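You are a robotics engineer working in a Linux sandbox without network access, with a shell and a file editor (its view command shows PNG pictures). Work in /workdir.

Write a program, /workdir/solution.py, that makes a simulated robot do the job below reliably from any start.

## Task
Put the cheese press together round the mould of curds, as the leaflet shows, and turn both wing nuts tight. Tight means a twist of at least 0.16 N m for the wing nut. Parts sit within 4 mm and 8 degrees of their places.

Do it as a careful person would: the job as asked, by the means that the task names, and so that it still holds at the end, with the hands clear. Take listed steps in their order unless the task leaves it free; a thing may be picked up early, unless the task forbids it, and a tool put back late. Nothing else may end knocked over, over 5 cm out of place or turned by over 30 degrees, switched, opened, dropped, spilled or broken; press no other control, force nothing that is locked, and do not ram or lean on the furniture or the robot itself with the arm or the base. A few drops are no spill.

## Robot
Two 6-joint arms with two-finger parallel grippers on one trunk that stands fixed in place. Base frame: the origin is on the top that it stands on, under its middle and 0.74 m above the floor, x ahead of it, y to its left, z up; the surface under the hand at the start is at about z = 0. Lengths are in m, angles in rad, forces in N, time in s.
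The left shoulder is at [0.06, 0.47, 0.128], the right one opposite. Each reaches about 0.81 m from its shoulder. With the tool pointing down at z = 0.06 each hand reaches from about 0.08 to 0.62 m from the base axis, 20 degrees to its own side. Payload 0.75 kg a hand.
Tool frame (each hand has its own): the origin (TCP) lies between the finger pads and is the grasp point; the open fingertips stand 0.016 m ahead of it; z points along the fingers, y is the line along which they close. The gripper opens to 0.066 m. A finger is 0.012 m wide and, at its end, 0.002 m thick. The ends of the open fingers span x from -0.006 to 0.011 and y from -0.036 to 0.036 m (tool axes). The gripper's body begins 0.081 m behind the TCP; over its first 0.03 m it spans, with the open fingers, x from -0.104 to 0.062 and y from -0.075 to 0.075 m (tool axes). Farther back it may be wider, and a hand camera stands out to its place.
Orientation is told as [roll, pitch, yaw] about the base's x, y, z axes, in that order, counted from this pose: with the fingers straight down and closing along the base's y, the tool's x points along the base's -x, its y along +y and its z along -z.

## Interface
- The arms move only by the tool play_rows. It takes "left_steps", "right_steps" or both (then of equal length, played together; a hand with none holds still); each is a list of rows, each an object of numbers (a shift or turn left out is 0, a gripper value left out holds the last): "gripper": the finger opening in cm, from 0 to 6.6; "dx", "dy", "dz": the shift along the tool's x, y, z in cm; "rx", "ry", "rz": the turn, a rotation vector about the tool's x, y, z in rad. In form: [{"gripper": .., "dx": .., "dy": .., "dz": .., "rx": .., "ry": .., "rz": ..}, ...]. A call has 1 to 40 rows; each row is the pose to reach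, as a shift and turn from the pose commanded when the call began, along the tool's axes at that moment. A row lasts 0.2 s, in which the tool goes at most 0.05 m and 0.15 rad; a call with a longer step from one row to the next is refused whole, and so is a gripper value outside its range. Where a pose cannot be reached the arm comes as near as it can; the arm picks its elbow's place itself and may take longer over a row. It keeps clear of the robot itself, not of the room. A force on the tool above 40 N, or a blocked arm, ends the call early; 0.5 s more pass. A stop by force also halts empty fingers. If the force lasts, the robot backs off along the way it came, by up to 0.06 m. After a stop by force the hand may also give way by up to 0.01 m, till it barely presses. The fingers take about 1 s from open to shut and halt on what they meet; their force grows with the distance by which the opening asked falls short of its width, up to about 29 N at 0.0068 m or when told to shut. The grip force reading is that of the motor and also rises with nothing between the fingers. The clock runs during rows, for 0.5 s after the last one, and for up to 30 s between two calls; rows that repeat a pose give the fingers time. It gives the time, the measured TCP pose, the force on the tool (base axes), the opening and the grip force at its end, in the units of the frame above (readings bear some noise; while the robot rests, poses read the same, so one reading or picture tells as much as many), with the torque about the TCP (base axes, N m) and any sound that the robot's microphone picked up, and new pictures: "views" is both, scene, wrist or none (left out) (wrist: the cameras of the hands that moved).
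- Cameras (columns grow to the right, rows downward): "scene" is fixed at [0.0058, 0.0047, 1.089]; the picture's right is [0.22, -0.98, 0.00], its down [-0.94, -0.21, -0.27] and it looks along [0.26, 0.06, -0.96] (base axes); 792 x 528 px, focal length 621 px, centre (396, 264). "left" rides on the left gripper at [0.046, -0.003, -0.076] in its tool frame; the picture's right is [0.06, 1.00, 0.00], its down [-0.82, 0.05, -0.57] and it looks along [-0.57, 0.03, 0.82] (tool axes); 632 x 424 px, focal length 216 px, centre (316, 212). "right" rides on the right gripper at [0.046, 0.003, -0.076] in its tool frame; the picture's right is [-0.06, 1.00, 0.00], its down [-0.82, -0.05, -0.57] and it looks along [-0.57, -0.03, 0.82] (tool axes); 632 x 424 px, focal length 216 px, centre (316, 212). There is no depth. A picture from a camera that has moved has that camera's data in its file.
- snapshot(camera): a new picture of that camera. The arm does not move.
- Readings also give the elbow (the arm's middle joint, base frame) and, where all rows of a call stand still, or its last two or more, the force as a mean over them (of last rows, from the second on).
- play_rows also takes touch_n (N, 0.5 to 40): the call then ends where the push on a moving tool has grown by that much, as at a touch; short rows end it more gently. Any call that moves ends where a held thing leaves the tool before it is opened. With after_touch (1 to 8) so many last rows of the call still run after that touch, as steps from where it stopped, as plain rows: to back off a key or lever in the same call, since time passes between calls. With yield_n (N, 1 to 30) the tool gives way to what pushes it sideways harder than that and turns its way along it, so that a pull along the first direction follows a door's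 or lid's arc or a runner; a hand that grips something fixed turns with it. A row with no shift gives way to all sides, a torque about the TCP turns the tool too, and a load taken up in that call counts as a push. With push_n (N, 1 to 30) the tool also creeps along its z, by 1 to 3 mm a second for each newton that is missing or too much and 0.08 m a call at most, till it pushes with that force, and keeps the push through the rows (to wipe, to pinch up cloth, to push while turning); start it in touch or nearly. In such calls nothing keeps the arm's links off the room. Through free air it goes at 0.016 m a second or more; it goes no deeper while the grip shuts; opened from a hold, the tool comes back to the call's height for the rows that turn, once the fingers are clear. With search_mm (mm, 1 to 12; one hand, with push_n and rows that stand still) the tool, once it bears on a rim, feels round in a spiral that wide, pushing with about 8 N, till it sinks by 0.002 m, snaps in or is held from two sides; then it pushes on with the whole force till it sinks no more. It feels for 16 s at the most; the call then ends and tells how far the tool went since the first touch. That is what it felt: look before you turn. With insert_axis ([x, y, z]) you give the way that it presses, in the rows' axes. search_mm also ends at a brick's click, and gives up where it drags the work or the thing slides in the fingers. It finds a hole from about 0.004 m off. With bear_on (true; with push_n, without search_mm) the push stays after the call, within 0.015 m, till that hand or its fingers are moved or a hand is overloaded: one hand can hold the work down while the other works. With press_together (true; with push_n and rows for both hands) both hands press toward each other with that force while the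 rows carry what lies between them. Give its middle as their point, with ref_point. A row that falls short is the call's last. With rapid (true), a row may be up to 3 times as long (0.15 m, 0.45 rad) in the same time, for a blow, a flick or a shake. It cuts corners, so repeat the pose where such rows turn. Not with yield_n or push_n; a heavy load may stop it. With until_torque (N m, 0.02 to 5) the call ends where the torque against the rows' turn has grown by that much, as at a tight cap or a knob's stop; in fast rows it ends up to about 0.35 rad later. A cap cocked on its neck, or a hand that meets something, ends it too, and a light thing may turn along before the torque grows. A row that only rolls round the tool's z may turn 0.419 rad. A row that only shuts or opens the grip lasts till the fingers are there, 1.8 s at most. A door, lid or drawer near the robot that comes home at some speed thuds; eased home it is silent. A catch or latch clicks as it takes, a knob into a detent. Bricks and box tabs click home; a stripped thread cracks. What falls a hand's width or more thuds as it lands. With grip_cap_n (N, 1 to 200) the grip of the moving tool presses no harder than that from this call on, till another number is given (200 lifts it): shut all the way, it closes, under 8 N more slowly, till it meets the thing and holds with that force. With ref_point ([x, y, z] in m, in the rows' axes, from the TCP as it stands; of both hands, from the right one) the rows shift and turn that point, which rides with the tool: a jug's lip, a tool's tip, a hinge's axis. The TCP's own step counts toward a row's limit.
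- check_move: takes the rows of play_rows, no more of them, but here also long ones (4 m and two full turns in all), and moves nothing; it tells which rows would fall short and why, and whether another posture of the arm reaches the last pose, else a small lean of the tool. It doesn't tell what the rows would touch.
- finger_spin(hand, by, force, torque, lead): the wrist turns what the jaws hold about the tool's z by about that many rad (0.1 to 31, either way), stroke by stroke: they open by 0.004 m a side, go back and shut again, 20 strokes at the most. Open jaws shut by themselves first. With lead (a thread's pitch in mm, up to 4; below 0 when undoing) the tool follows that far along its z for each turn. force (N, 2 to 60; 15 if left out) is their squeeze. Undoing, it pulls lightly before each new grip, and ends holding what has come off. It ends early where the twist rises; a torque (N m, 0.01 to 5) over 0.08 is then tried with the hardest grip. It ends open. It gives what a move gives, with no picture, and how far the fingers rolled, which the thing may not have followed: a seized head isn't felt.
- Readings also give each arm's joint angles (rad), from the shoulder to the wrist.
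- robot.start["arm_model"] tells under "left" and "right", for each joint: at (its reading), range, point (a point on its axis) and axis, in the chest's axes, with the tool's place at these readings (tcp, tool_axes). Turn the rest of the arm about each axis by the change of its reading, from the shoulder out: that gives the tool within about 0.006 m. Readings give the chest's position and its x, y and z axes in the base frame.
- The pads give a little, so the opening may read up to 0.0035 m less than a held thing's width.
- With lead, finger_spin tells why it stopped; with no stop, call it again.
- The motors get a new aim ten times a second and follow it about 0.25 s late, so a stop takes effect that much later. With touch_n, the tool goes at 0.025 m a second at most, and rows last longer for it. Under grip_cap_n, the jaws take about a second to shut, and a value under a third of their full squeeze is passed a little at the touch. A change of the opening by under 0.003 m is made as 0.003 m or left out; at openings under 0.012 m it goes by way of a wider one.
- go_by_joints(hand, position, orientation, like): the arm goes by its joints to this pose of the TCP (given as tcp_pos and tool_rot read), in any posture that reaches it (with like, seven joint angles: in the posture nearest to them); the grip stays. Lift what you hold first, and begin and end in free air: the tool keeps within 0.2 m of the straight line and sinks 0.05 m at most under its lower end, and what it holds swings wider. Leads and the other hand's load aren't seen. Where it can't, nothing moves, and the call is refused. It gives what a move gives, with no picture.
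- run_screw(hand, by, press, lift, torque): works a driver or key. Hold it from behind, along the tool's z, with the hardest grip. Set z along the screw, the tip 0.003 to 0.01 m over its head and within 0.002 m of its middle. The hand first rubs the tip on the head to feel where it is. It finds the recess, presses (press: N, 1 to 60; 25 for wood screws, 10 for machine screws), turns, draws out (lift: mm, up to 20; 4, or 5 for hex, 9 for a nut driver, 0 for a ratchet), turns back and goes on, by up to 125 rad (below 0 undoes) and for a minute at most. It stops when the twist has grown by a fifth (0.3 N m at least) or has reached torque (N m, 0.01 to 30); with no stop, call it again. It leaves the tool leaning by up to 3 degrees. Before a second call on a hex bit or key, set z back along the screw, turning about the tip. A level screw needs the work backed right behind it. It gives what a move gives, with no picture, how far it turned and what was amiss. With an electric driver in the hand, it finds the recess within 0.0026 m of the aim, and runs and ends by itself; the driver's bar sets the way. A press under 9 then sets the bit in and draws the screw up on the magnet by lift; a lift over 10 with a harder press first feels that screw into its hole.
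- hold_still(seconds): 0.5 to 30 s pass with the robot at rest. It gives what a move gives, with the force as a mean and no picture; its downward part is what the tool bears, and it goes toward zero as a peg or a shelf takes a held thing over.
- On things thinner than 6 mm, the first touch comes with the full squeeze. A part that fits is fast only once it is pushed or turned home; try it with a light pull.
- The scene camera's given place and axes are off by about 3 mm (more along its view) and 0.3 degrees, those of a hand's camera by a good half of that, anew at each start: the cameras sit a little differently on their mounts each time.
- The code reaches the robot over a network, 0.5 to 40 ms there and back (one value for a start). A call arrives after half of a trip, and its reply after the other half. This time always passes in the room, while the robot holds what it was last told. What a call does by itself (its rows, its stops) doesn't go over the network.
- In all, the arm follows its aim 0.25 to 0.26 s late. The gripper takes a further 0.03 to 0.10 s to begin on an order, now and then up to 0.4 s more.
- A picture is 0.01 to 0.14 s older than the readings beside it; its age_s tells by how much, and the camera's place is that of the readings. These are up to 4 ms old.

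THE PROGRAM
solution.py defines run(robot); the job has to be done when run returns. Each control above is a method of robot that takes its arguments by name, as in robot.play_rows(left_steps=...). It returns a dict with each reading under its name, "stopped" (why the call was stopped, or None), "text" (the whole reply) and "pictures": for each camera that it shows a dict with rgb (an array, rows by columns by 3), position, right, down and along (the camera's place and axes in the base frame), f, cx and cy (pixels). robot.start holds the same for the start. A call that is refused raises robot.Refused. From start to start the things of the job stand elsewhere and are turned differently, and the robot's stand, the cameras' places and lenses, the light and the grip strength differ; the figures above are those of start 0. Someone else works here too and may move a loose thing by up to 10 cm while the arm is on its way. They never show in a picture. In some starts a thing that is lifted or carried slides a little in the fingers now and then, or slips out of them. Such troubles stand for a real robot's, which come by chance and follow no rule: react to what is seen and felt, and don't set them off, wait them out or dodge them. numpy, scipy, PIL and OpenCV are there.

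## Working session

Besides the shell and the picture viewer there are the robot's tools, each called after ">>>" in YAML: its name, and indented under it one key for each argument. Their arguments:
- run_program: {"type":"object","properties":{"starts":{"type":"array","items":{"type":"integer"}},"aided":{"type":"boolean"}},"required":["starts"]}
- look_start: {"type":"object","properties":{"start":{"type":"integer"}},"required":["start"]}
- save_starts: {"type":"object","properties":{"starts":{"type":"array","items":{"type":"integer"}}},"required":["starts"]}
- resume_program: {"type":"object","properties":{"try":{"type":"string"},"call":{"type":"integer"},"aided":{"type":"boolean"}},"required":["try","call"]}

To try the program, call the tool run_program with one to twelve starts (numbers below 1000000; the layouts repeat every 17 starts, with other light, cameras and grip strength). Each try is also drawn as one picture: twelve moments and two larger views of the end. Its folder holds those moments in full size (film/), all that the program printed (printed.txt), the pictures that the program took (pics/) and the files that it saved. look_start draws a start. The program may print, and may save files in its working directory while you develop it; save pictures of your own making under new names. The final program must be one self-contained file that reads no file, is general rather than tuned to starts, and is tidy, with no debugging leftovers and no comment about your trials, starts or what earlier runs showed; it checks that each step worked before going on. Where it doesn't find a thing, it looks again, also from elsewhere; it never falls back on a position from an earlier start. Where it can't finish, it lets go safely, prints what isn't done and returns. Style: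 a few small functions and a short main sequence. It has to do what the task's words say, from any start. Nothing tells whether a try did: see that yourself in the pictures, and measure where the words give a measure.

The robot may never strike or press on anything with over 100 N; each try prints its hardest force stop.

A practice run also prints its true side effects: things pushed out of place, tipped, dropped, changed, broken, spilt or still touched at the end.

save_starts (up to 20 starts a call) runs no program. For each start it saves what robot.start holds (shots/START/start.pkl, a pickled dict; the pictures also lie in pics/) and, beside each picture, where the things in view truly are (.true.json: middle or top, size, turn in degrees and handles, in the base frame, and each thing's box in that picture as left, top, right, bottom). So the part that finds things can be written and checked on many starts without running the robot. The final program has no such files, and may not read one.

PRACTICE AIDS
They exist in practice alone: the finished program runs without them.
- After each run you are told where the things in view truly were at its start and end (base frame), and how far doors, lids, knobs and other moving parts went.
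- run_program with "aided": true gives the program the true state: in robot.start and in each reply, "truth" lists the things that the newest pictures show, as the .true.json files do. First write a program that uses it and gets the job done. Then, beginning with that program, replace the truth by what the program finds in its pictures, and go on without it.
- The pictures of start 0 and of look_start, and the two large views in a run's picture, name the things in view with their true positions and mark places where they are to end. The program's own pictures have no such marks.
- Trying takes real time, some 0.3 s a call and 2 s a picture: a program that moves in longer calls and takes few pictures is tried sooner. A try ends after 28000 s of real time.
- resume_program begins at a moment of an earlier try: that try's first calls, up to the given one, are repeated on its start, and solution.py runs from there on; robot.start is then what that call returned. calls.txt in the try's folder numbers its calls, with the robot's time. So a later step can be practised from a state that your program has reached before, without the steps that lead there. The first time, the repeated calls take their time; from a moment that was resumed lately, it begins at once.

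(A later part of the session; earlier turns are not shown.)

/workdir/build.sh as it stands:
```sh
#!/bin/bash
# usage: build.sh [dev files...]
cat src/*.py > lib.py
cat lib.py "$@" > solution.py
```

```bash
cd /workdir && cat src/h_handle.py
```

```text
# ---------------------------------------------------------------- picking up and putting down

# How each part may be gripped: the jaws' direction on it (degrees), the place (x, y), how low the
# fingertips go, how much of the fingers bears on it, its width there and the opening beforehand (mm).
GRIP_PLACES = {
    "tray": [(0, 0, side * 61.2, 3.5, 9, 3, 24, -side * 4.5) for side in (1, -1)],
    "dish": [(0, 0, side * 54.3, 12.5, 9.5, 3.5, 24) for side in (1, -1)],
    "mould": [(0, 0, side * 50.2, 56, 14, 3, 24) for side in (1, -1)],
    "follower": [(0, 0, 0, 14, 15, 26, 48)],
    "block": [(0, 0, 0, 15, 18, 48, 66)],
    "bar": [(0, x, 0, 5, 15, 36, 48) for x in (0, -25, 25, -55, 55)],
    "gauge": [(0, 0, 0, 52, 16, 8, 30), (90, 0, 0, 52, 16, 24, 44)],
    "spring": [(0, 0, 0, 14, 16, 19, 36)],
    "collar": [(0, 0, 0, 1, 7, 25, 42)],
    "nut": [(90, 0, 0, 9.5, 10, 40, 56)],
}
TILTS = np.array([0, 12, 22, 32, 42, 52, 65, 78, -15, -30, -45, -55, -70]) * DEG
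HOVER = 0.035


class Grip:
    """A way to hold a part: the hand's pose on it, the part's width there and the opening beforehand."""

    def __init__(self, tilt, direction, x, y, low, depth, width, opening, bank=0, rest=np.eye(4)):
        height = low + depth / 2 * np.cos(tilt) + 4.9 * abs(np.sin(tilt))
        R = turn(X * bank * DEG) @ turn(-Y * tilt) @ DOWN
        on_part = inv(rest) @ upright([0, 0, 0], direction * DEG) @ pose(np.array([x, y, height]) * MM, R)
        self.T = on_part @ pose(np.array([-PAD_X, 0, depth / 2 - 16]) * MM)
        self.cost = 1.2 * tilt ** 2 + 0.5 * (tilt < 0) + abs(x) / 40
        self.width, self.opening = width * MM, opening * MM


GRIPS = {kind: [Grip(tilt, *numbers) for tilt in TILTS for numbers in ways] for kind, ways in GRIP_PLACES.items()}
# More grips for parts that lie on their side, good only for moving them on the table.
TABLE_GRIPS = {kind: [Grip(tilt * DEG, *GRIP_PLACES[kind][0]) for tilt in (90, 110, -90, -110)] for kind in ("spring", "nut")}
TABLE_GRIPS["nut"] += [Grip(tilt * DEG, 90 - side * 90, 0, side * 5.6, 2, 9, 10.8, 44, rest=RESTS["nut"][0])
                       for tilt in (0, 15, -15) for side in (1, -1)]
Carry = namedtuple("Carry", "cost arm grip start end")


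def turns(kind, fitted=False):
    """The turns about its own axis that make no difference to a loose or a fitted part."""
    step = 15 if kind in ROUND or (kind == "nut" and fitted) else 180
    return [upright([0, 0, 0], angle * DEG) for angle in range(0, 360, step)]


def best_hold(arm, obstacles, hands, opening, rise):
    """The cost of the best of some hand poses from which the hand can also rise that far, and that pose."""
    strains = [max(arm.strain(hand), arm.strain(moved(hand, Z * rise))) for hand in hands]
    best = (np.inf, None)
    for n in np.argsort(strains):
        if strains[n] >= best[0]:
            break
        bodies = [arm.body(moved(hands[n], Z * rise * share), opening) for share in (0, 0.5, 1)]
        bulk = [body[:len(HAND_SKIN)] for body in bodies]
        room = min(*map(obstacles.distance, bulk), bulk[0][:, 2].min())
        cost = strains[n] + 0.01 / max(room, 1e-6)
        if room > 0.005 and cost < best[0] and bodies[0][:, 2].min() > 0 and min(map(obstacles.distance, bodies)) > 0.0015:
            best = (cost, hands[n])
    return best


def holds(room, part, T, rise=HOVER, fitted=False, among=None):
    """For each arm and grip that can hold a part at pose T, the cost and the hand's pose."""
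    nest = [p for p in room.parts if fitted and (part.kind, p.kind) in (("dish", "tray"), ("follower", "mould"))]
    obstacles, found = Obstacles(room.fixed + room.things(part, *nest), table=False), {}
    grips = GRIPS[part.kind] + ([] if fitted else TABLE_GRIPS.get(part.kind, []))
    for arm, grip in itertools.product(room.arms, grips) if among is None else among:
        cost, hand = best_hold(arm, obstacles, [T @ twist @ grip.T for twist in turns(part.kind, fitted)], grip.opening, rise)
        if hand is not None:
            found[arm, grip] = cost + grip.cost / 2 + room.failed.count((arm, grip)), hand
    return found


def carries(starts, ends):
    """The ways to carry a part between two places, given its holds at both; the best first."""
    found = [Carry(starts[key][0] + 1.5 * ends[key][0], *key, starts[key][1], ends[key][1]) for key in starts if key in ends]
    return sorted(found, key=lambda carry: carry.cost)


def free_places(room, part):
    """Poses in which a part may rest on the table, well clear of everything."""
    obstacles = Obstacles(room.fixed + room.things(part), table=False)
    for _ in range(0 if part.kind == "gauge" else 3000):
        x, y, yaw = room.random.uniform([0.05, -0.45, -np.pi], [0.5, 0.45, np.pi])
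        T = upright([x, y, 0], yaw) @ RESTS.get(part.kind, [np.eye(4)])[0]
        if obstacles.distance(apply(T, part.skin)) > 0.035:
            yield T


def relays(room, part, starts, ends):
    """Carries to free places on the table from which a part can go on with another grip or arm; the best first."""
    found = []
    for T in itertools.islice(free_places(room, part), 150):
        middle = holds(room, part, T, among={**starts, **ends})
        for there, on in zip(carries(starts, middle)[:1], carries(middle, ends)):
            found.append(there._replace(cost=there.cost + on.cost))
        if len(found) == 10:
            break
    return sorted(found, key=lambda carry: carry.cost)


def has_way(room, part, carry, rise):
    """Whether the arm can get to a part and carry it on."""
    arm, above = carry.arm, moved(carry.start, Z * HOVER)
    if not room.route(arm, arm.hand, above, carry.grip.opening):
        return False
    arm.held, arm.grasp, before = part, inv(carry.start) @ part.T, part.T
    way = room.route(arm, above, moved(carry.end, Z * rise), carry.grip.width)
    arm.held, part.T = None, before
    return bool(way)


IN_HAND = np.array([2 * MM] * 3 + [3 * DEG] * 3)


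def adopted(part, seen):
    """A part's pose as seen; a round part keeps the turn about its axis that it had."""
    if part.kind not in ROUND:
        return seen
    return moved(part.T, seen[:3, 3] - part.T[:3, 3], np.cross(part.T[:3, 2], seen[:3, 2]))


def confirm(room, arm, part):
    """Corrects the place of a part that rests near the hand, by a look at it."""
    view = arm.look()
    fit = locate(view, part.shape, part.T, ON_TABLE, 20, room.things(part))
    note("pick", arm, view, part, fit)
    if fit.weakest < 0.42:
        raise Setback("the %s is not where it was" % part.kind)
    step = change(part.T, adopted(part, fit.T))
    part.T = moved(part.T, step[:3], Z * step[5])


def in_hand(room, arm):
    """Checks by the hand's own camera how the part lies in the fingers; a clear change is taken over."""
    part, view = arm.held, arm.look()
    others = room.things(part)
    fit = locate(view, part.shape, part.T, IN_HAND, 14, others)
    note("in hand", arm, view, part, fit)
    seen = adopted(part, fit.T)
    if fit.weakest > 0.5 and norm(change(part.T, seen) / IN_HAND) > 1:
        arm.grasp = inv(arm.hand) @ seen


def pick(room, part, carry):
    """Takes a part off the table."""
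    arm, grip, on_part = carry.arm, carry.grip, inv(part.T) @ carry.start
    room.park(arm.other)
    room.travel(arm, moved(carry.start, Z * HOVER), grip.opening)
    confirm(room, arm, part)
    arm.go(moved(part.T @ on_part, Z * 0.02))
    confirm(room, arm, part)
    hand = part.T @ on_part
    arm.settle(moved(hand, Z * 0.018), 1.2 * MM)
    left = arm.sink(hand, 3 * MM)
    if left > 4.5 * MM:
        raise Setback("the fingers do not get round the %s" % part.kind)
    arm.settle(moved(hand, Z * max(left, 0)), 0.7 * MM, tries=5)
    say("at grasp", mm(change(arm.hand, hand)), level=2)
    arm.grasp = inv(arm.hand) @ part.T
    arm.grasp[1, 3] = inv(on_part)[1, 3]
    arm.set_gap(0.0)
    check_grip(arm, grip.width, part.kind)
    arm.held, arm.origin = part, part.T
    arm.go(moved(arm.hand, Z * HOVER), 0.01)
    check_grip(arm, grip.width, part.kind)
    in_hand(room, arm)


def check_grip(arm, width, name):
    say("gap", arm.gap, width, level=2)
    if not -0.005 < arm.gap - width < 0.004:
        raise Setback("the %s is not in the fingers as it should be" % name)


def let_go(arm):
    """Opens the fingers and takes them up and away."""
    arm.relax()
    arm.held = None
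    arm.set_gap(min(OPEN, arm.gap + 0.014))
    arm.go(moved(arm.hand, Z * HOVER), 0.01)


def set_down(room, arm, T):
    """Puts the held part down on the table at pose T."""
    part, hand = arm.held, T @ inv(arm.grasp)
    room.travel(arm, moved(hand, Z * HOVER))
    arm.go(moved(hand, Z * 0.012))
    arm.sink(moved(hand, -Z * 0.005), 2 * MM)
    part.T, part.checked = T, False
    let_go(arm)


# ---------------------------------------------------------------- fitting a part

SHAKE = np.repeat([3 * MM, 0.6 * DEG], 3)
ROUGH = np.repeat([5 * MM, 1.7 * DEG], 3)
SEATED = np.array([1.2 * MM, 1.2 * MM, 0.5 * MM, 0.3 * DEG, 0.3 * DEG, 0.3 * DEG])
CARRIED = np.array([2.5 * MM, 2.5 * MM, 2 * MM, 1.2 * DEG, 1.2 * DEG, 1.5 * DEG])
PECKS = [np.zeros(3), *ring(1.8, 0)[::4] * MM]


def telling(room, camera, part):
    """What a camera would learn about where a part is relative to the base, as an information matrix."""
    own, base = (Outline(camera, p.shape, p.T, room.things(p)).linearise(camera, p.T)[1] for p in (part, room.base))
    shift, eye = own[:, :3], np.vstack([own[:, 6:], base[:, 6:]])
    coupled = shift.T @ own[:, 6:]
    information = shift.T @ shift - coupled @ inv(eye.T @ eye + np.diag(ROUGH ** -2)) @ coupled.T
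    ray = unit(part.T[:3, 3] - camera.T[:3, 3])
    across = np.eye(3) - np.outer(ray, ray)
    return across @ information @ across / 9 * (len(base) > 110)


def lookout(room, arm, part, known):
    """Moves an arm to where its camera adds most to what is known about a part's place, unless it is there."""
    def doubt(T):
        return np.trace(inv(known + telling(room, Camera(arm.lens, T @ arm.mount, arm.hiders(T)), part))[:2, :2])

    point, near = apply(part.T, part.skin.mean(0)) - 0.02 * Z, 0.11 + 0.4 * part.size
    poses = itertools.islice(viewpoints(room, arm, point, (0.1, 1.0), (near, near + 0.18)), 30)
    options, present = sorted(((doubt(T), T) for T in poses), key=lambda option: option[0]), doubt(arm.hand)
    say("   lookout", len(options), "now %.1f" % (present ** .5 * 1e3), np.array([d for d, _ in options[:4]]) ** .5 * 1e3, level=2)
    room.travel_to_any(arm, [T for doubt, T in options[:8] if doubt < 0.8 * present])


def press_view(room, arm):
    """A look at the press, with the camera's pose corrected by where the base shows; None if it does not."""
    view = arm.look()
    for reach in (0, 15, 45):
        fit = locate(view, BASE, room.base.T, ROUGH, reach, room.things(room.base))
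        say("   base in view", mm(change(room.base.T, fit.T)), "%.2f/%d" % (fit.support, fit.count), level=2)
        if fit.support > 0.66 and fit.count > 100:
            if has_moved(room.base.T, fit.T):
                room.move_base(levelled(fit.T, 0))
            view.T = room.base.T @ inv(fit.T) @ view.T
            return view
    return None


def press_views(room, arm, part):
    """Two views from different sides of a part on or over the press."""
    room.things()
    views, known = [], np.diag(CARRIED[:3] ** -2)
    for _ in range(4):
        lookout(room, arm, part, known)
        known = known + telling(room, Camera(arm.lens, arm.hand @ arm.mount, arm.hiders(arm.hand)), part)
        if view := press_view(room, arm):
            views.append((view, inv(room.base.T) @ view.T))
        if len(views) == 2:
            for view, on_base in views:
                view.T = room.base.T @ on_base
            return [view for view, _ in views]
    raise Setback("the base does not show where it should be")


def measure(room, arm, part):
    """Finds by the other arm's camera how a part lies on or over the base, and checks the parts under it."""
    views = press_views(room, arm.other, part)
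    parts = [*room.fitted(), part]
    fits = [Fit(p.shape, p.T, CARRIED if p is part else SEATED * (1e-3 if p is room.base else 1)) for p in parts]
    for p, fit in zip(parts[1:], fits[1:]):
        search(views, fit, room.things(p))
    refine(views, fits, room.things(*parts), shake=SHAKE)
    note_all(room, views, parts, fits)
    for p, fit in zip(parts[1:-1], fits[1:-1]):
        if fit.weakest > 0.55 and fit.count > 150:
            p.seat = levelled(inv(room.base.T) @ adopted(p, fit.T), p.seat[2, 3])
    room.move_base(room.base.T)
    if fits[-1].support < 0.4:
        raise Setback("the %s does not show where it should be" % part.kind)
    part.T = adopted(part, fits[-1].T)
    if arm.held:
        arm.grasp = inv(arm.hand) @ part.T


def lined_up(room, arm, planned, place, height):
    """The hand pose near the planned one that holds the part over a place on the base, at that height."""
    T = inv(room.base.T) @ planned @ arm.grasp
    yaw = bearing(T[:, 0]) - (wrap(bearing(T[:, 0]), np.pi) if arm.held.kind in ("bar", "gauge") else 0)
    return room.base.T @ upright([*place[:2, 3], height], yaw) @ inv(arm.grasp)


def sits(room, part, seat):
    """Whether a part lies at its seat on the base."""
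    T = inv(room.base.T) @ part.T
    return norm(T[:2, 3] - seat[:2, 3]) < 3.5 * MM and abs(T[2, 3] - seat[2, 3]) < 3.5 * MM and lean(T) < 5 * DEG


def lower(arm, entry, seated):
    """Lowers the held part through the hand poses at its guide's entry and at its seat; tells whether it got there.

    Wherever it comes to bear too soon, it is lifted a little and tried beside that spot.
    """
    depth, above = entry[2, 3] - seated[2, 3], 0.004
    for shift in PECKS:
        arm.settle(moved(entry, shift + Z * above), 0.7 * MM)
        left = arm.sink(moved(entry, shift - Z * 0.006), 1.5 * MM) + depth - 0.006
        if left < depth - 0.005:
            left = arm.sink(moved(seated, shift - Z * 0.006), 3 * MM) - 0.006
        say("   peck", shift[:2] * 1e3, "left %.1f" % (left * 1e3))
        if left < 3 * MM:
            return True
        above = left - depth + 0.004
    return False


def catch_thread(arm, entry, seated):
    """Sets the held nut on its rod, here and there, till a light pull shows that the thread holds it."""
    for shift in PECKS:
        arm.settle(moved(entry, shift + Z * 0.001), 0.7 * MM)
        arm.settle(moved(entry, shift + Z * 0.004), 0.5 * MM)
        left = arm.sink(moved(seated, shift - Z * 0.006), 1 * MM)
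        report(LAST["room"], arm, fresh=True)
        start, edges = arm.hand, arm.edges
        for k in range(PULLS):
            arm.steer(moved(start, Z * 0.002))
            say("   pull", (arm.hand - start)[:3, 3] * 1e3, arm.force)
        arm.edges = edges
        say("   peck", shift[:2] * 1e3, "left %.1f" % (left * 1e3))
        if left > 1.5 * MM and arm.hand[2, 3] - start[2, 3] < 1.3 * MM:
            return True
    return False


PULLS = 3


def insert(room, arm, planned, step):
    """Brings the held part to its seat, lets go of it there and checks that it stays."""
    part, guide = arm.held, next(part for part in room.fitted() if part.kind == step.guide)

    def at(height, place=None):
        return lined_up(room, arm, planned, guide.seat @ step.seat if place is None else place, height)

    room.travel(arm, at(step.entry + HOVER))
    for _ in range(3):
        in_hand(room, arm)
        arm.go(at(step.entry + 0.012))
        arm.settle(at(step.entry + 0.009), 1.5 * MM)
        measure(room, arm, part)
        report(room, arm)
        if (catch_thread if part.kind == "nut" else lower)(arm, at(step.entry), at(step.seat[2, 3], step.seat)):
            break
        room.things()
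        arm.go(moved(arm.hand, Z * (step.entry + 0.025 - part.T[2, 3])), 0.01)
    else:
        raise Setback("the %s does not go in" % part.kind)
    room.things()
    part.T = room.base.T @ upright(step.seat[:3, 3], bearing((inv(room.base.T) @ part.T)[:, 0]))
    let_go(arm)
    measure(room, arm, part)
    report(room, arm, part)
    if not sits(room, part, step.seat):
        raise Setback("the %s does not sit in its place" % part.kind)
    part.seat = levelled(inv(room.base.T) @ part.T, step.seat[2, 3])
    room.move_base(room.base.T)
```

```bash
cd /workdir && cat src/g_survey.py src/i_nuts.py src/j_drag.py
```

```text
# ---------------------------------------------------------------- finding the parts

# Each part's main colour and the height at which it shows (mm); the gauge is known by its holder.
LOOKS = {
    "base": ("wood", 30), "bar": ("wood", 20), "mould": ("white", 60), "dish": ("blue", 15),
    "tray": ("tin", 5), "follower": ("wood", 12), "gauge": ("dark wood", 12), "block": ("dark wood", 30),
    "spring": ("red", 22), "collar": ("brass", 8), "nut": ("steel", 10),
}
CELL = 0.003
TABLE = np.moveaxis(np.mgrid[-0.12:0.72:CELL, -0.6:0.6:CELL, 0:1][..., 0], 0, -1)
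ON_TABLE = np.array([5 * MM, 5 * MM, 1 * MM, 0.25 * DEG, 0.25 * DEG, 7 * DEG])
# The ways in which a part may rest on the table, if not just upright.
RESTS = {
    "gauge": [pose([0, 0.026, 0.002])],
    "spring": [np.eye(4), pose([0, 0.015, 0.0095], turn(X * np.pi / 2))],
    "nut": [pose([0, 0.011, 0.0078], turn(X * np.pi / 2)), np.eye(4)],
}
PAIRS = ("spring", "collar", "nut")


def from_above(view, colour, height):
    """How well each spot of a grid over the table, at that height, matches a colour."""
    pixels, depth = view.project(TABLE + height * Z)
    return sample(view.likeness(colour), pixels) * view.shows(pixels) * (depth > 0.05) * (depth < 0.0025 * view.f)


def guesses(view, kind, shape, count=8):
    """For the spots where a part's plan stands out most from the table, its poses there, the best first."""
    colour, height = LOOKS[kind]
    like, table = (from_above(view, name, height * MM).astype(np.float32) for name in (colour, "table"))
    poses, scores = [], []
    for rest in RESTS.get(kind, [np.eye(4)]):
        for yaw in range(0, 1 if kind in ROUND and lean(rest) == 0 else 360, 12):
            poses.append(upright([0, 0, 0], yaw * DEG) @ rest)
            plan = np.zeros((101, 101), np.float32)
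            for solid in shape:
                if solid.colour == colour:
                    cv2.fillConvexPoly(plan, cv2.convexHull(np.int32(apply(poses[-1], solid.corners)[:, 1::-1] / CELL + 50.5)), 1)
            rim = cv2.dilate(plan, np.ones((11, 11))) - cv2.dilate(plan, np.ones((3, 3)))
            contrast = cv2.filter2D(like, -1, plan / plan.sum() - rim / rim.sum())
            scores.append(contrast * (0.1 + cv2.filter2D(table, -1, rim / rim.sum())))
    scores = np.dstack(scores)
    best = scores.max(2)
    peaks = np.argwhere((best == cv2.dilate(best, np.ones((13, 13)))) & (best > 0.03))
    return [[moved(poses[n], TABLE[i, j]) for n in np.argsort(-scores[i, j])]
            for i, j in sorted(peaks, key=lambda ij: -best[tuple(ij)])[:count]]


def standing_out(view, shape, T, colour, others):
    """How well a shape's picture has that colour, and how much of what surrounds it is table."""
    inside = np.zeros(view.size[::-1], np.uint8)
    for solid in shape:
        pixels, depth = view.project(apply(T, solid.corners))
        if depth.min() > 0.02 and solid.corners[:, 2].min() < 0.03:
            cv2.fillConvexPoly(inside, cv2.convexHull(np.rint(pixels * 8).astype(np.int32)), 1, shift=3)
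    width = int(np.clip(0.006 * view.f / view.project(T[:3, 3])[1], 2, 12))
    near, far = (cv2.dilate(inside, cv2.getStructuringElement(cv2.MORPH_ELLIPSE, (k * width + 1,) * 2)) for k in (2, 4))
    rows, columns = np.nonzero(far > near)
    if inside.sum() < 12 or len(rows) < 12:
        return 0.0, 0.0
    free = np.isinf(view.cast(np.c_[columns, rows], others)[0]) * (1 - view.likeness("black")[rows, columns])
    table = (view.likeness("table")[rows, columns] * free).sum() / max(free.sum(), 0.6 * len(rows))
    return view.likeness(colour)[inside > 0].mean(), table


def sightings(room, view, kind):
    """Where a view shows a part of this kind on a free spot of the table, as (score, pose), the best first."""
    shape, colour, found = SHAPES[kind] + HOLDER * (kind == "gauge"), LOOKS[kind][0], []
    others = room.things()
    taken = Obstacles([thing for thing in room.fixed + others if (thing[0], kind) != (HOLDER, "gauge")], table=False)
    for poses in guesses(view, kind, shape):
        if kind == "nut":
            poses.sort(key=lambda T: -np.prod(standing_out(view, shape, T, colour, ())))
        for T in poses[:10 if kind == "nut" else 3] if taken.distance(poses[0][None, :3, 3]) > 0 else []:
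            reach = 0.012 * view.f / view.project(T[:3, 3])[1]
            fit = locate(view, shape, T, ON_TABLE, reach, others, slide=True)
            score = fit.support * fit.weakest * np.prod(standing_out(view, shape, fit.T, colour, others)) ** 0.5
            found.append((score, fit.T))
    return sorted(found, key=lambda sighting: -sighting[0])


def missing(room, kind):
    return 1 + (kind in PAIRS) - sum(part.kind == kind for part in room.parts)


def notice(room, view, kind, least=0.1, ruled_out=()):
    """Adds the missing parts of a kind that a view shows, and returns them."""
    new = []
    for score, T in sightings(room, view, kind) if missing(room, kind) else []:
        apart = all(norm(T[:2, 3] - P[:2, 3]) > 0.035 for P in [*ruled_out, *(part.T for part in new)])
        if score > least and apart and missing(room, kind):
            new.append(Part(kind, T))
            room.parts.append(new[-1])
            note_seen(room, view, new[-1], score)
            if kind == "gauge":
                room.fixed = [thing for thing in room.fixed if thing[0] is not HOLDER] + [(HOLDER, T)]
    return new


def find_leaflet(view):
    """The middle of the leaflet's foot: where a leaning sheet fits best that is white inside and not round about."""
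    def whiteness(points):
        pixels = view.project(places[:, None] + np.array(points) * MM)[0]
        return (sample(view.likeness("white"), pixels) * view.shows(pixels)).mean(1)

    places, across = TABLE[::2, ::2].reshape(-1, 3), range(-200, 201, 20)
    inside = whiteness([(z / 2, y, z) for z in (8, 20, 60, 120) for y in across])
    outside = whiteness([(-10, y, 0) for y in across] + [(z / 2, y, z) for z in range(10, 130, 12) for y in (-225, 225)])
    return upright(places[(inside - outside).argmax()])


def overview(room):
    """The scene camera's view with both arms out of the way."""
    for arm in room.arms:
        room.park(arm)
    picture = room.robot.snapshot(camera="scene")["pictures"]["scene"]
    return View(picture, room.scene_error @ camera_pose(picture))


def viewpoints(room, arm, point, rises, distances):
    """Clear hand poses from which the camera shows a point, from within these elevations and distances."""
    obstacles = room.obstacles(arm)
    for _ in range(4000):
        side, dip, roll, rise, distance = room.random.uniform(*np.c_[[-np.pi, np.pi], [0.2, 0.62], [-0.4, 0.4], rises, distances])
        R = turn(Z * side) @ turn(Y * (np.pi / 2 + rise)) @ turn(Z * (roll - np.pi / 2))
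        T = pose(point - distance * R[:, 2], R @ turn(-X * dip)) @ inv(arm.mount)
        if arm.strain(T) < 2.2 and obstacles.distance(arm.body(T, OPEN)) >= 0.03:
            yield T


def close_look(room, point, distance):
    """A view of a point on the table from above, by whichever arm gets there; None if neither does."""
    for arm in sorted(room.arms, key=lambda arm: norm(arm.shoulder - point)):
        room.park(arm.other)
        poses = itertools.islice(viewpoints(room, arm, point, (0.9, 1.5), (distance, distance + 0.06)), 8)
        if room.travel_to_any(arm, sorted(poses, key=arm.strain)):
            return arm.look()
    return None


def inspect(room, part):
    """Finds a loose part anew from near by; returns what is found of its kind there."""
    view = close_look(room, part.T[:3, 3], 0.15 + 0.5 * part.size)
    room.parts.remove(part)
    return notice(room, view, part.kind, 0.3) if view else []


def find(room, kind):
    """The loose parts of a kind, each checked from near by; failing that, the whole table is searched for one."""
    ruled_out, places = [], list(itertools.product((0.02, 0.22, 0.42), (-0.4, -0.14, 0.14, 0.4))) * 2
    for place in [None, None] + places:
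        for _ in range(3):
            for part in [part for part in room.loose(kind) if not part.checked]:
                found = inspect(room, part)
                ruled_out += [] if found else [part.T]
                for new in found:
                    new.checked = norm(new.T[:3, 3] - part.T[:3, 3]) < 0.04
        if room.loose(kind):
            return room.loose(kind)
        if place is None:
            notice(room, overview(room), kind, ruled_out=ruled_out)
        elif view := close_look(room, np.array([*place, 0]), 0.27):
            notice(room, view, kind, 0.2)
    raise Setback("no %s can be found" % kind)


def find_press(room, view, T):
    """The pose of the base, with all that is fitted on it, in a view; it may have been moved from pose T."""
    press = [Solid(apply(part.seat, solid.corners) / MM, solid.colour, solid.flat) for part in room.fitted() for solid in part.shape]
    for reach, yaws in ((0, [0]), (90, range(-84, 91, 12))):
        fits = [locate(view, press, moved(T, spin=Z * yaw * DEG), ON_TABLE, reach, slide=True) for yaw in yaws]
        best = max(fits, key=lambda fit: fit.support * fit.weakest)
        say("   press in scene", mm(change(T, best.T)), "%.2f/%.2f" % (best.support, best.weakest), level=2)
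        if best.weakest > 0.4:
            return levelled(best.T, 0)
    raise Setback("the base cannot be found")


def has_moved(A, B):
    return norm(change(A, B)[[0, 1, 5]] / [4 * MM, 4 * MM, 2 * DEG]) > 1


def look_round(room):
    """Checks from above that all things are where they were, and finds those that are not."""
    view = overview(room)
    if room.base and has_moved(room.base.T, T := find_press(room, view, room.base.T)):
        room.move_base(T)
    for kind in LOOKS:
        for part in room.loose(kind):
            part.checked = False
            if standing_out(view, part.shape, part.T, "table", ())[0] > 0.55:
                room.parts.remove(part)
        notice(room, view, kind)


def survey(room):
    """Finds the leaflet and the parts, and calibrates the arms and the scene camera on the base."""
    room.parts, room.base = [], None
    room.fixed = [thing for thing in room.fixed if thing[0] is not LEAFLET] + [(LEAFLET, find_leaflet(overview(room)))]
    look_round(room)
    room.base, = room.loose("base") or find(room, "base")
    room.base.seat = np.eye(4)
    room.base.T = before = find_press(room, overview(room), room.base.T)
    calibrate(room)
    if has_moved(before, find_press(room, overview(room), before)):
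        raise Setback("the base was moved while the arms were being calibrated")
    room.scene_error = room.base.T @ inv(before)
    room.parts = [room.base]


# ---------------------------------------------------------------- turning the wing nuts

ON_HUB = pose([0, 0, 0.0195], DOWN)
ON_ROD = np.array([2 * MM, 2 * MM, 0.3 * MM, 0.3 * DEG, 0.3 * DEG, 10 * DEG])
PITCH, HUB, WIDE = 1.25 * MM, 15.4 * MM, 0.056
ROLL_END, OVER = 1.6, 0.027


def roll_to(arm, angle, gap=None, step=0.35, **options):
    """Turns the wrist alone till its reading is about that angle."""
    by = angle - arm.aim[5]
    count = int(abs(by) / step) + 1
    arm.play([arm.aim + np.eye(6)[5] * by * (k + 1) / count for k in range(count)], gap, **options)


def over_nut(arm, nut):
    """The hand pose that takes a nut by its hub from above, with the wrist wound back."""
    hands = [nut.T @ twist @ ON_HUB for twist in turns("nut")]
    return min(hands, key=lambda T: abs(arm.solve(T)[5] - (ROLL_END - np.pi + 0.4)))


def see_nut(room, arm, nut):
    """The nut's pose by a look from the hand over it."""
    view = arm.look()
    fits = [locate(view, nut.shape, moved(nut.T, spin=Z * yaw * DEG), ON_ROD, 0, room.things(nut)) for yaw in (0, -25, 25)]
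    fit = max(fits, key=lambda fit: fit.support)
    note("nut", arm, view, nut, fit, level=2)
    if fit.support < 0.45:
        raise Setback("a wing nut does not show where it should be")
    return levelled(fit.T, nut.T[2, 3])


def centre_on(room, arm, nut):
    """Finds the nut from two opposite sides, so that the errors of the two looks cancel."""
    start, first = arm.aim[5], see_nut(room, arm, nut)
    roll_to(arm, start + np.pi)
    half = change(first, see_nut(room, arm, nut)) / 2
    roll_to(arm, start)
    nut.T = moved(first, half[:3], half[3:])


def stroke(arm, nut):
    """Turns a nut on by half a turn, or till it is tight; tells whether it is."""
    arm.settle(over_nut(arm, nut), 0.8 * MM)
    arm.set_gap(0.0)
    check_grip(arm, HUB, "wing nut")
    start, tight, seen = arm.q[5], False, []
    parts = 2 if nut.T[2, 3] > 0.192 else 6
    for k in range(parts):
        roll_to(arm, start + np.pi * (k + 1) / parts)
        seen.append("%.2f/%.0f" % (arm.torque[2], (arm.aim[5] - arm.q[5]) * 1e3))
        if abs(arm.torque[2]) > 0.45:
            tight = True
            break
    turned = arm.q[5] - start
    nut.T = moved(nut.T, -Z * PITCH * turned / (2 * np.pi), -Z * turned)
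    say("   z %.1f gap %.1f" % (nut.T[2, 3] * 1e3, arm.gap * 1e3), *seen, arm.force.round())
    arm.set_gap(WIDE)
    roll_to(arm, arm.solve(over_nut(arm, nut))[5])
    return tight


def turn_nut(room, nut, strokes):
    """Turns a nut on by that many strokes at most; tells after how many it was tight, or None."""
    arm, tight = min(room.arms, key=lambda arm: norm((arm.shoulder - nut.T[:3, 3])[:2])), None
    room.park(arm.other)
    room.travel(arm, moved(over_nut(arm, nut), Z * OVER), WIDE)
    centre_on(room, arm, nut)
    arm.settle(moved(over_nut(arm, nut), Z * 0.02), 1.5 * MM)
    arm.sink(over_nut(arm, nut), 3 * MM)
    for count in range(strokes):
        if stroke(arm, nut):
            tight = count
        slip = change(nut.T, see_nut(room, arm, nut))
        nut.T = moved(nut.T, spin=slip[3:])
        nut.seat = inv(room.base.T) @ nut.T
        say("      seen", mm(slip)[[0, 1, 5]].round(1), np.round(true_rel(room, nut), 0) if true_rel(room, nut) is not None else None)
        if tight is not None:
            break
    arm.go(moved(arm.hand, Z * OVER), 0.01)
    return tight


def tighten(room):
    """Turns both nuts down by turns, so that the bar stays level, till neither goes any farther."""
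    nuts = [part for part in room.fitted() if part.kind == "nut"]
    for round_ in range(12):
        done = [turn_nut(room, nut, 14 if round_ == 0 else 6) for nut in nuts]
        checkpoint(room, "round")
        if done == [0, 0]:
            return
    raise Setback("the wing nuts do not come tight")



# ---------------------------------------------------------------- drawing the press nearer

RODS = np.array([[ROD_X, 0, 0], [-ROD_X, 0, 0]])
EASY_REACH, FULL_REACH = 0.475, 0.5
TRAIL_LENGTH = 0.225
BACK = pose([0, 0, -0.035])


def rod_reach(room, T):
    """How far the farther rod is from its nearer arm, with the base at pose T."""
    return max(min(norm((rod - arm.shoulder)[:2]) for arm in room.arms) for rod in apply(T, RODS))


def dragged(T, rod, shift):
    """The base's pose once one of its rods has been pulled by a small shift."""
    out = unit(T[:3, :3] @ rod)
    spun = moved(T, spin=np.cross(out, shift) / TRAIL_LENGTH)
    return moved(spun, apply(T, rod) + shift - apply(spun, rod))


def drags(room):
    """Straight pulls on a rod that bring the press nearer and touch nothing: cost, rod, the base's poses."""
    press = room.fitted()
    obstacles = Obstacles(room.fixed + room.things(*press), table=False)
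    points = np.vstack([apply(part.seat, part.skin[::2]) for part in press])
    needed, found = min(0.02, obstacles.distance(apply(room.base.T, points)) - 2 * MM), []
    for rod, angle in itertools.product(RODS, np.arange(0, 360, 12) * DEG):
        poses, best = [room.base.T], rod_reach(room, room.base.T) - 0.01
        while len(poses) < 22 and best > EASY_REACH:
            poses = poses + [dragged(poses[-1], rod, 0.01 * turn(Z * angle)[:, 0])]
            clearance, reach = obstacles.distance(apply(poses[-1], points)), rod_reach(room, poses[-1])
            if clearance < needed:
                break
            if reach < best:
                best = reach
                found.append((max(reach, EASY_REACH) + 0.001 * len(poses) - 0.5 * clearance, rod, poses))
    return sorted(found, key=lambda drag: drag[0])


def rod_hold(room, rod, poses):
    """The arm and the hand pose that best hold a rod low down all along a pull; None if there is none."""
    press, options = room.fitted(), []
    start = apply(poses[0], rod) + 0.058 * Z
    around = Obstacles(room.fixed + room.things(*press))
    own = Obstacles([(part.shape, part.seat) for part in press])
    for arm, heading, tilt in itertools.product(room.arms, np.arange(-120, 121, 15) * DEG, np.array([52, 60, 70]) * DEG):
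        hand = arm.posed([*arm.stance(pose(start))[:3], heading, 0, tilt]) @ pose([-PAD_X * MM, 0, -0.007])
        stages = [(moved(hand, apply(T, rod) - apply(poses[0], rod)), T) for T in poses[::4] + poses[-1:]]
        stages += [(H @ BACK, T) for H, T in (stages[0], stages[-1])]
        strain = max(arm.strain(H) for H, _ in stages)
        if strain < np.inf:
            bodies = [(arm.body(H, 0.03), T) for H, T in stages]
            clearance = min(min(around.distance(body), own.distance(apply(inv(T), body))) for body, T in bodies)
            if clearance > 0.006:
                options.append((strain + 0.02 / clearance, arm, hand))
    return min(options, key=lambda option: option[0])[1:] if options else None


def plan_drag(room):
    """The best pull for which an arm can hold the rod: arm, hand pose, rod, the base's poses."""
    for _, rod, poses in drags(room)[:120]:
        if hold := rod_hold(room, rod, poses):
            return *hold, rod, poses
    raise Setback("the press cannot be brought within reach")


def draw_nearer(room):
    """Slides the press by one of its rods till a hand can stand upright over each nut."""
    for _ in range(5):
        look_round(room)
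        if rod_reach(room, room.base.T) < FULL_REACH:
            return
        arm, hand, rod, poses = plan_drag(room)
        say("## drag", arm.side, "%.3f > %.3f" % (rod_reach(room, poses[0]), rod_reach(room, poses[-1])), len(poses))
        room.travel(arm, hand @ BACK, 0.03)
        arm.go(hand, 0.01)
        arm.settle(hand, 1.5 * MM)
        arm.set_gap(0.0)
        check_grip(arm, 7.5 * MM, "rod")
        arm.go(moved(hand, apply(poses[-1], rod) - apply(poses[0], rod)), 0.005)
        arm.relax()
        room.move_base(poses[min(round(norm((arm.hand - hand)[:2, 3]) / 0.01), len(poses) - 1)])
        arm.set_gap(0.03)
        arm.go(arm.hand @ BACK, 0.01)
    raise Setback("the press does not come within reach")
```

```bash
cd /workdir && cat src/k_main.py dev/common.py dev/e12.py t5.py t2.py lay.py show.py
```

```text
# ---------------------------------------------------------------- the job

Step = namedtuple("Step", "kind guide seat entry")
# The leaflet's order: each part, what guides it, where it sits on the base (x, z) and the height from which it is guided (mm).
STEPS = [[Step(kind, guide, pose([x * MM, 0, z * MM]), entry * MM) for x in xs] for kind, guide, xs, z, entry in (
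    ("tray", "base", [0], 30, 38), ("dish", "base", [0], 33, 43), ("mould", "dish", [0], 38, 55),
    ("follower", "mould", [0], 86, 108), ("block", "follower", [0], 98, 116), ("bar", "base", [0], 132, 199.2),
    ("gauge", "bar", [0], 132, 152), ("spring", "base", [88, -88], 152, 199.2),
    ("collar", "base", [88, -88], 182, 199.2), ("nut", "base", [88, -88], 198, 199.2))]


def is_done(room, step):
    return any(part.kind == step.kind and norm(part.seat[:2, 3] - step.seat[:2, 3]) < 0.03 for part in room.fitted())


def choose(room, steps):
    """Pairs the loose parts with the open steps; returns the easiest pair and the part's holds at both places."""
    parts = find(room, steps[0].kind)
    starts = {part: holds(room, part, part.T) for part in parts}
    ends = [holds(room, parts[0], room.base.T @ step.seat, step.entry - step.seat[2, 3] + HOVER, True) for step in steps]

    def cost(pair):
        return min([carry.cost for carry in carries(starts[pair[0]], ends[pair[1]])] + [30])

    pairings = [list(zip(parts, order)) for order in itertools.permutations(range(len(steps)), len(parts))]
    part, n = min(min(pairings, key=lambda pairs: sum(map(cost, pairs))), key=cost)
    return part, steps[n], starts[part], ends[n]


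def fit_parts(room, steps):
    """Fits the parts of one kind; one that no grip takes all the way is first put down elsewhere."""
    for _ in range(3 * len(steps)):
        if not (steps := [step for step in steps if not is_done(room, step)]):
            return
        look_round(room)
        part, step, starts, ends = choose(room, steps)
        rise = step.entry - step.seat[2, 3] + HOVER
        direct = next((carry for carry in carries(starts, ends)[:8] if has_way(room, part, carry, rise)), None)
        carry = direct or next((carry for carry in relays(room, part, starts, ends) if has_way(room, part, carry, HOVER)), None)
        if not carry:
            break
        note_plan(part, carry, direct)
        rest = carry.end @ inv(carry.start) @ part.T
        room.failed.append((carry.arm, carry.grip))
        pick(room, part, carry)
        if direct:
            insert(room, carry.arm, carry.end, step)
        else:
            set_down(room, carry.arm, rest)
        room.failed.pop()
        checkpoint(room, part.kind)
    raise Setback("no way is found to bring the %s to its place" % steps[0].kind)


def get_ready(room):
    """Lifts both hands out of the way and finds where their cameras sit."""
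    for arm in room.arms:
        arm.nudge(Z * 0.05)
        arm.reset(arm.posed(PARKED))
        arm.find_mount([arm.lens, arm.picture()])


def make_safe(room):
    """Draws the hands back from whatever they were doing, and puts back a part that is still held."""
    for arm in room.arms:
        part = arm.held
        if part and arm.gap > 1.2 * MM:
            over_press = norm((part.T - room.base.T)[:2, 3]) < 0.11
            arm.nudge(Z * max(ROD_TOP + 0.03 - part.T[2, 3] if over_press else 0, 0.02))
            arm.reset(arm.hand)
            room.park(arm.other)
            set_down(room, arm, arm.origin)
        elif norm(arm.hand[:3, 3] - arm.posed(PARKED)[:3, 3]) > 0.03:
            arm.held = None
            arm.set_gap(min(OPEN, arm.gap + 0.014))
            arm.nudge(Z * 0.015 - 0.03 * arm.hand[:3, 2])
            arm.reset(arm.hand)


def persist(room, action, *arguments):
    """Tries an action till it works, six times at most."""
    for attempt in range(6):
        try:
            if attempt:
                make_safe(room)
            return action(room, *arguments)
        except (Setback, room.robot.Refused) as setback:
            print("Setback:", setback)
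            note_setback(room)
    raise Setback("it went wrong again and again")

import pickle, time
np.set_printoptions(precision=2,suppress=True,linewidth=200)
NAMES={'cheese press base':'base','drip tray':'tray','draining dish':'dish','curd mould':'mould','wooden follower':'follower','pusher block':'block','pressure bar':'bar','pressure gauge':'gauge','press spring':'spring','brass collar':'collar','wing nut':'nut'}
def truths(r): return [(NAMES[t['name']],t) for t in r.get('truth',[]) if t['name'] in NAMES]
def truth_pose(t): return upright([*t['centre'][:2],t['foot_top_z'][0]],t['yaw']*DEG)
def mm(d): return np.r_[d[:3]*1e3,d[3:]/DEG]
LOG=[]; VERB=1; LAST={}
def say(*a,level=1):
    if level<=VERB: print(*a)
    else: LAST.setdefault('more',[]).append(' '.join(map(str,a)))
    LAST.setdefault('all',[]).append(' '.join(map(str,a)))
def keep(view): return dict(image=cv2.imencode('.png',view.image.astype(np.uint8))[1],camera=view.T,f=view.f,centre=view.centre,table=view.table,front=[([(q.corners,q.colour,q.flat) for q in sh],T) for sh,T in view.front])
def note(tag,arm,view,part,fit,level=2):
    say('[%d] %s %s: moved'%(len(LOG),tag,part.kind),mm(change(part.T,fit.T)),'sup %.2f/%.2f n %d'%(fit.support,fit.weakest,fit.count),level=level if fit.weakest>.5 else 1)
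    LOG.append(dict(tag=tag,views=[keep(view)],fits=[(part.kind,part.T.copy(),fit.T)],others=[(p.kind,p.T.copy()) for p in LAST['room'].parts if p is not part]))
def note_all(room,views,parts,fits):
    say('[%d] %d views'%(len(LOG),len(views)),' '.join('%s %.2f/%.2f/%d'%(p.kind[:3],f.support,f.weakest,f.count) for p,f in zip(parts,fits)),'moved',mm(change(parts[-1].T,fits[-1].T)),level=2 if fits[-1].weakest>.5 else 1)
    LOG.append(dict(tag='measure',truth=sum((truths(r) for r in room.robot.shots[::-1][:2]),[]),views=[keep(v) for v in views],fits=[(p.kind,p.T.copy(),f.T) for p,f in zip(parts,fits)],others=[(p.kind,p.T.copy()) for p in room.parts if p not in parts]))
def dump():
    pickle.dump(LOG,open('log.pkl','wb')); open('all.txt','w').write('\n'.join(LAST.get('all',[])))
class Counter:
    def __init__(s,robot): s.r=robot; s.n=0; s.start=robot.start; s.Refused=robot.Refused; s.last=None; s.shots=[]
    def __getattr__(s,k):
        if k.startswith('__'): raise AttributeError(k)
        f=getattr(s.r,k)
        def call(**kw):
            s.n+=1; s.last=f(**kw)
            if k=='snapshot': s.shots=s.shots[-1:]+[s.last]
            return s.last
        return call
def checkpoint(room,tag):
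    rb=room.robot; room.robot=None
    for a in room.arms: a.robot=None
    pickle.dump(dict(lens={a.side:dict(a.lens,rgb=np.zeros((424,632,1),np.uint8)) for a in room.arms},arms=[{k:v for k,v in vars(a).items() if k not in('held','other','lens')} for a in room.arms],scene_error=room.scene_error,held=[room.parts.index(a.held) if a.held else None for a in room.arms],parts=[(p.kind,p.T,p.seat) for p in room.parts],fixed=[([k for k in('CAMERA_POST','ARM_FOOT','HOLDER','LEAFLET') if globals()[k] is sh][0],T) for sh,T in room.fixed]),open('state_%d.pkl'%rb.n,'wb'))
    room.robot=rb
    for a in room.arms: a.robot=rb
    say('== %s call %d cpu %.0f'%(tag,rb.n,time.process_time()))
def restore(robot,data):
    LENS=data.get('lens') or {k:dict(f=216.,cx=316,cy=212,rgb=np.zeros((424,632,1),np.uint8)) for k in('left','right')}
    room=Room.__new__(Room); room.robot=robot; room.random=np.random.default_rng(0)
    room.parts=[Part(k,T) for k,T,s in data['parts']]
    for p,(k,T,s) in zip(room.parts,data['parts']): p.seat=s
    room.base=room.parts[0]; room.fixed=[(globals()[sh],T) for sh,T in data['fixed']]; room.failed=[]; room.scene_error=data['scene_error']; room.arms=[]
    for d,h in zip(data['arms'],data['held']):
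        a=Arm.__new__(Arm); a.edges=np.zeros((2,6)); vars(a).update(d); a.robot=robot; a.held=None if h is None else room.parts[h]; room.arms.append(a); a.lens=LENS[a.side]
    room.arms[1].other,room.arms[0].other=room.arms
    LAST['room']=room; return room
def aided_room(robot):
    room=LAST['room']=Room(robot)
    for a in room.arms:
        a.reset(a.posed(PARKED)); a.find_mount([robot.start['pictures'][a.side],a.picture()])
    sc=robot.snapshot(camera='scene')
    for n,t in truths(sc):
        T=truth_pose(t)
        if n=='nut': T=T@pose([0,0,.008],turn(X*np.pi/2))@pose([0,0,-.011])
        room.parts.append(Part(n,T))
        if n=='gauge': room.fixed.append((HOLDER,T))
    room.base=room.parts[0]; room.base.seat=np.eye(4); add_leaflet(room,sc)
    return room
def true_rel(room,part):
    tr=sum((truths(r) for r in room.robot.shots[::-1][:2]),[])
    B=[t for n,t in tr if n=='base']; C=[t for n,t in tr if n==part.kind]
    if not B or not C: return None
    t=min(C,key=lambda t:norm(np.array(t['centre'])-part.T[:3,3])); B=truth_pose(B[0]); B[2,3]=0
    if abs(wrap(bearing(B[:,0])-bearing(room.base.T[:,0])))>1.5: B=B@upright([0,0,0],np.pi)
    return np.r_[apply(inv(B),t['centre'])[:2]*1e3,np.array(t['foot_top_z'])*1e3,wrap(t['yaw']*DEG-bearing(B[:,0]),np.pi)/DEG]
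def report(room,arm,part=None,fresh=False):
    part=part or arm.held; room.things()
    if fresh: arm.other.picture()
    if not room.robot.shots or 'truth' not in room.robot.shots[-1]: return
    R=inv(room.base.T)@part.T; say('   believed',np.r_[R[:3,3]*1e3,R[:2,2]/DEG,wrap(bearing(R[:,0]),np.pi)/DEG].round(1),'true',np.round(true_rel(room,part),1) if true_rel(room,part) is not None else None)
def add_leaflet(room,r):
    for t in r['truth']:
        if t['name']=='leaflet': room.fixed.append((LEAFLET,upright([*t['centre'][:2],0],t['yaw']*DEG+np.pi/2)@pose([-.096,0,0])))
def truth_near(room,kind,T):
    C=[t for r in room.robot.shots[::-1][:1] for n,t in truths(r) if n==kind]
    if not C: return 'unseen'
    c=apply(T,[0,0,.011*(kind=='nut')]); t=min(C,key=lambda t:norm(np.array(t['centre'][:2])-c[:2])); return '%.0f'%(norm(np.array(t['centre'][:2])-c[:2])*1e3)
def note_seen(room,view,part,score):
    near=view.f<400; d=truth_near(room,part.kind,part.T)
    say('[%d] %s %s'%(len(LOG),'near' if near else 'scene',part.kind),(part.T[:2,3]*1e3).round(),'lean %.0f score %.2f off %s'%(lean(part.T)/DEG,score,d),level=1 if score<.4+.1*near or d=='unseen' or int(d)>15 else 2)
    if near: LOG.append(dict(tag='seen',views=[keep(view)],fits=[(part.kind,part.T.copy(),part.T.copy())],others=[(p.kind,p.T.copy()) for p in room.parts if p is not part]))
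def note_plan(part,c,direct):
    say('##',part.kind,c.arm.side,'cost %.1f'%c.cost,'pick',np.degrees(c.arm.stance(c.start)[3:]).round(),'put',np.degrees(c.arm.stance(c.end)[3:]).round(),'' if direct else 'RELAY')
def note_setback(room):
    print('   call',room.robot.n,'log',len(LOG)); LAST.setdefault('all',[]).append('SETBACK call %d'%room.robot.n)
    LAST['setbacks']=LAST.get('setbacks',0)+1
    if LAST['setbacks']>LAST.get('limit',3): raise SystemError('too many setbacks')
def run(robot):
    robot=Counter(robot)
    try:
        if 'STATE' in globals(): robot.n=CALL0; room=restore(robot,STATE)
        else: room=LAST['room']=Room(robot); get_ready(room); persist(room,survey); say('scene error',mm(change(np.eye(4),room.scene_error))); checkpoint(room,'surveyed')
        for steps in STEPS: persist(room,fit_parts,steps)
        persist(room,draw_nearer); persist(room,tighten)
    finally: dump()
from t2 import *
def job(s):
    room=room_of(s); out=[]; t0=time.time()
    for steps in STEPS:
        for st,p in zip(steps,room.loose(steps[0].kind)): p.seat=st.seat
    room.move_base(room.base.T)
    while rod_reach(room,room.base.T)>FULL_REACH and len(out)<4:
        try: arm,hand,rod,poses=plan_drag(room)
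        except Setback as e: out.append('FAIL'); break
        r=room.route(arm,arm.posed(PARKED),hand@BACK,.03); room.move_base(poses[-1]); r2=room.route(arm,moved(hand,apply(poses[-1],rod)-apply(poses[0],rod))@BACK,arm.posed(PARKED),OPEN)
        out.append('%s %.3f>%.3f %dcm yaw%.0f %s'%(arm.side,rod_reach(room,poses[0]),rod_reach(room,poses[-1]),len(poses)-1,change(poses[0],poses[-1])[5]/DEG,(bool(r),bool(r2))))
    for nut in [p for p in room.fitted() if p.kind=='nut']:
        arm=min(room.arms,key=lambda arm: norm((arm.shoulder-nut.T[:3,3])[:2])); T=moved(over_nut(arm,nut),Z*OVER); ob=room.obstacles(arm)
        out.append('%s %s post %.2f clear %.0f'%(arm.side[0],bool(room.route(arm,arm.posed(PARKED),T,WIDE)),norm(nut.T[:2,3]),1e3*min(ob.distance(arm.body(moved(T,-Z*.045,Z*a),WIDE)[:len(HAND_SKIN)]) for a in np.arange(0,6.3,.3))))
    return '%d %s %.0fs'%(s,' | '.join(out),time.time()-t0)
if __name__=='__main__':
    for r in Pool(2).map(job,list(map(int,sys.argv[1:])) or range(17)): print(r)
from solution import *
import solution
from lay import things
import sys
from multiprocessing import Pool
class Fake:
    def __init__(s,start): s.start=start
def room_of(s):
    room=Room(Fake(pickle.load(open(f'shots/{s}/start.pkl','rb')))); tr=things(s)+things(s+17)
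    for t in tr:
        if t['name'] in NAMES and not any(p.kind==NAMES[t['name']] and norm(p.T[:2,3]-t['centre'][:2])<.03 for p in room.parts):
            T=truth_pose(t); n=NAMES[t['name']]
            if n=='nut': T=T@RESTS['nut'][0]
            room.parts.append(Part(n,T))
            if n=='gauge': room.fixed.append((HOLDER,T))
    add_leaflet(room,dict(truth=[t for t in tr if t['name']=='leaflet'][:1]))
    room.base=[p for p in room.parts if p.kind=='base'][0]; room.base.seat=np.eye(4)
    for a in room.arms: a.q=a.solve(a.posed(PARKED))
    return room
def job(s):
    room=room_of(s); out=[]; t0=time.time()
    solution.find=lambda room,kind: room.loose(kind); solution.look_round=lambda r:0; solution.checkpoint=lambda *a:0
    solution.note_plan=lambda part,c,d: out.append('%s:%s%.0f/%.0f%s'%(part.kind[:3],c.arm.side[0],c.arm.stance(c.end)[5]/DEG,c.cost,'' if d else 'RELAY'))
    def pick(room,part,c): c.arm.h=part
    def insert(room,arm,end,step): arm.h.seat=step.seat; room.move_base(room.base.T)
    def set_down(room,arm,T): arm.h.T=T
    solution.pick,solution.insert,solution.set_down=pick,insert,set_down
    for steps in STEPS:
        try: fit_parts(room,steps)
        except Exception as e: out.append('FAIL %r'%e)
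    return '%d %s | %.2f %.0fs'%(s,' '.join(out),rod_reach(room,room.base.T),time.time()-t0)
if __name__=='__main__':
    for r in Pool(2).map(job,list(map(int,sys.argv[1:])) or range(17)): print(r)
import json, numpy as np
def things(s):
    T={}
    for c in ['scene','left','right']:
        for t in json.load(open(f'shots/{s}/pics/000_{c}.true.json'))['things']:
            T[(t['name'],tuple(t['centre']))]=t
    return list(T.values())
if __name__=='__main__':
  for s in range(17):
    T=things(s)
    b=[t for t in T if 'base' in t['name']][0]
    c=np.array(b['centre'][:2]); a=np.radians(b['yaw']); u=np.array([np.cos(a),np.sin(a)])
    L=np.array([.06,.47]);R=np.array([.06,-.47])
    f=lambda p:'L%.3f R%.3f'%(np.linalg.norm(p-L),np.linalg.norm(p-R))
    worst=max((min(np.linalg.norm(np.array(t['centre'][:2])-S) for S in (L,R)),t['name']) for t in T if t['name'] not in('leaflet','cheese press base','dairy towel','garden cabbage'))
    near=min((min(np.linalg.norm(np.array(t['centre'][:2])-S) for S in (L,R)),t['name']) for t in T)
    print(s,c,b['yaw'],'centre',f(c),'| rod',f(c+.09*u),'| rod',f(c-.09*u), 'far part %.3f %s'%worst, 'near %.3f %s'%near)
  for z in (0,.03,.06,.1,.15,.18,.2,.22,.25): print(z,[round(np.sqrt(.605**2-(z+.2*np.cos(t)-.128)**2)+.2*np.sin(t),3) for t in np.radians([0,10,20,30,45,60,90])])
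from dbg import *
import sys
def view_of(e):
    v=View(dict(f=e['f'],cx=e['centre'][0]+.5,cy=e['centre'][1]+.5,rgb=cv2.imdecode(e['image'],1)),e['camera'],table=e['table'])
    v.front=[([Solid(c/MM,col,h) for c,col,h in sh],T) for sh,T in e['front']]
    return v
def load(run): return pickle.load(open(glob.glob(f'runs/{run}*/log.pkl')[0],'rb'))
def draw(v,things,others,z=1,box=None):
    box=box or (0,0,*v.size); im=np.array(crop(v.image.astype(np.uint8),box,z))
    for i,(s,T) in enumerate(things):
        col=(255,0,255) if i==len(things)-1 else [(255,255,0),(0,255,255),(255,128,0)][i%3]
        for u in Outline(v,s,T,others+things[:i]+things[i+1:]).pixels:
            x,y=np.round((u+.5-box[:2])*z-.5).astype(int); cv2.circle(im,(int(x),int(y)),1 if z>1.5 else 0,col,-1)
    return im
def grid(ims,cols,name='v/s.png'):
    h=max(i.shape[0] for i in ims); w=max(i.shape[1] for i in ims)
    ims=[cv2.copyMakeBorder(i,0,h-i.shape[0],0,w-i.shape[1],cv2.BORDER_CONSTANT) for i in ims]
    while len(ims)%cols: ims.append(0*ims[0])
    cv2.imwrite(name,np.vstack([np.hstack(ims[i:i+cols]) for i in range(0,len(ims),cols)])[...,::-1])
if __name__=='__main__':
    # show.py run cols 12 13z80 ...   (zN: crop of N px half-size round the last fit)
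    L=load(sys.argv[1]); ims=[]
    for a in sys.argv[3:]:
        i,_,half=a.partition('z'); i,_,only=i.partition('.'); e=L[int(i)]
        for j,ve in enumerate(e['views']):
            if only and str(j) not in only: continue
            v=view_of(ve); things=[(SHAPES[k],T) for k,G,T in e['fits']]; oth=[(SHAPES[k],T) for k,T in e['others']]
            if half:
                h=int(half); c=v.project(apply(things[-1][1],np.vstack([s.corners for s in things[-1][0]]).mean(0)))[0].clip(h,v.size-h).astype(int)
                im=draw(v,things,oth,210/h,(c[0]-h,c[1]-h,c[0]+h,c[1]+h))
            else: im=draw(v,things,oth)
            cv2.putText(im,'%s.%d %s'%(i,j,e['fits'][-1][0]),(4,16),0,.55,(255,255,0),2); ims.append(im)
    grid(ims,int(sys.argv[2]))
```

```bash
cd /workdir && ./build.sh dev/common.py dev/e12.py && python -c "import solution" && ls runs
```

```text
002_start0
003_start0
004_start0
005_start3
005_start4
005_start5
006_start13
007_start13
008_start13
009_start13
010_start14
011_start14
012_start14
013_start14
014_start14
015_start14
016_start14
018_start14
019_start14
020_start14
021_start14
022_start14
023_start14
024_start14
025_start14
026_start14
027_start5
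028_start5
029_start5
030_start5
031_start5
```

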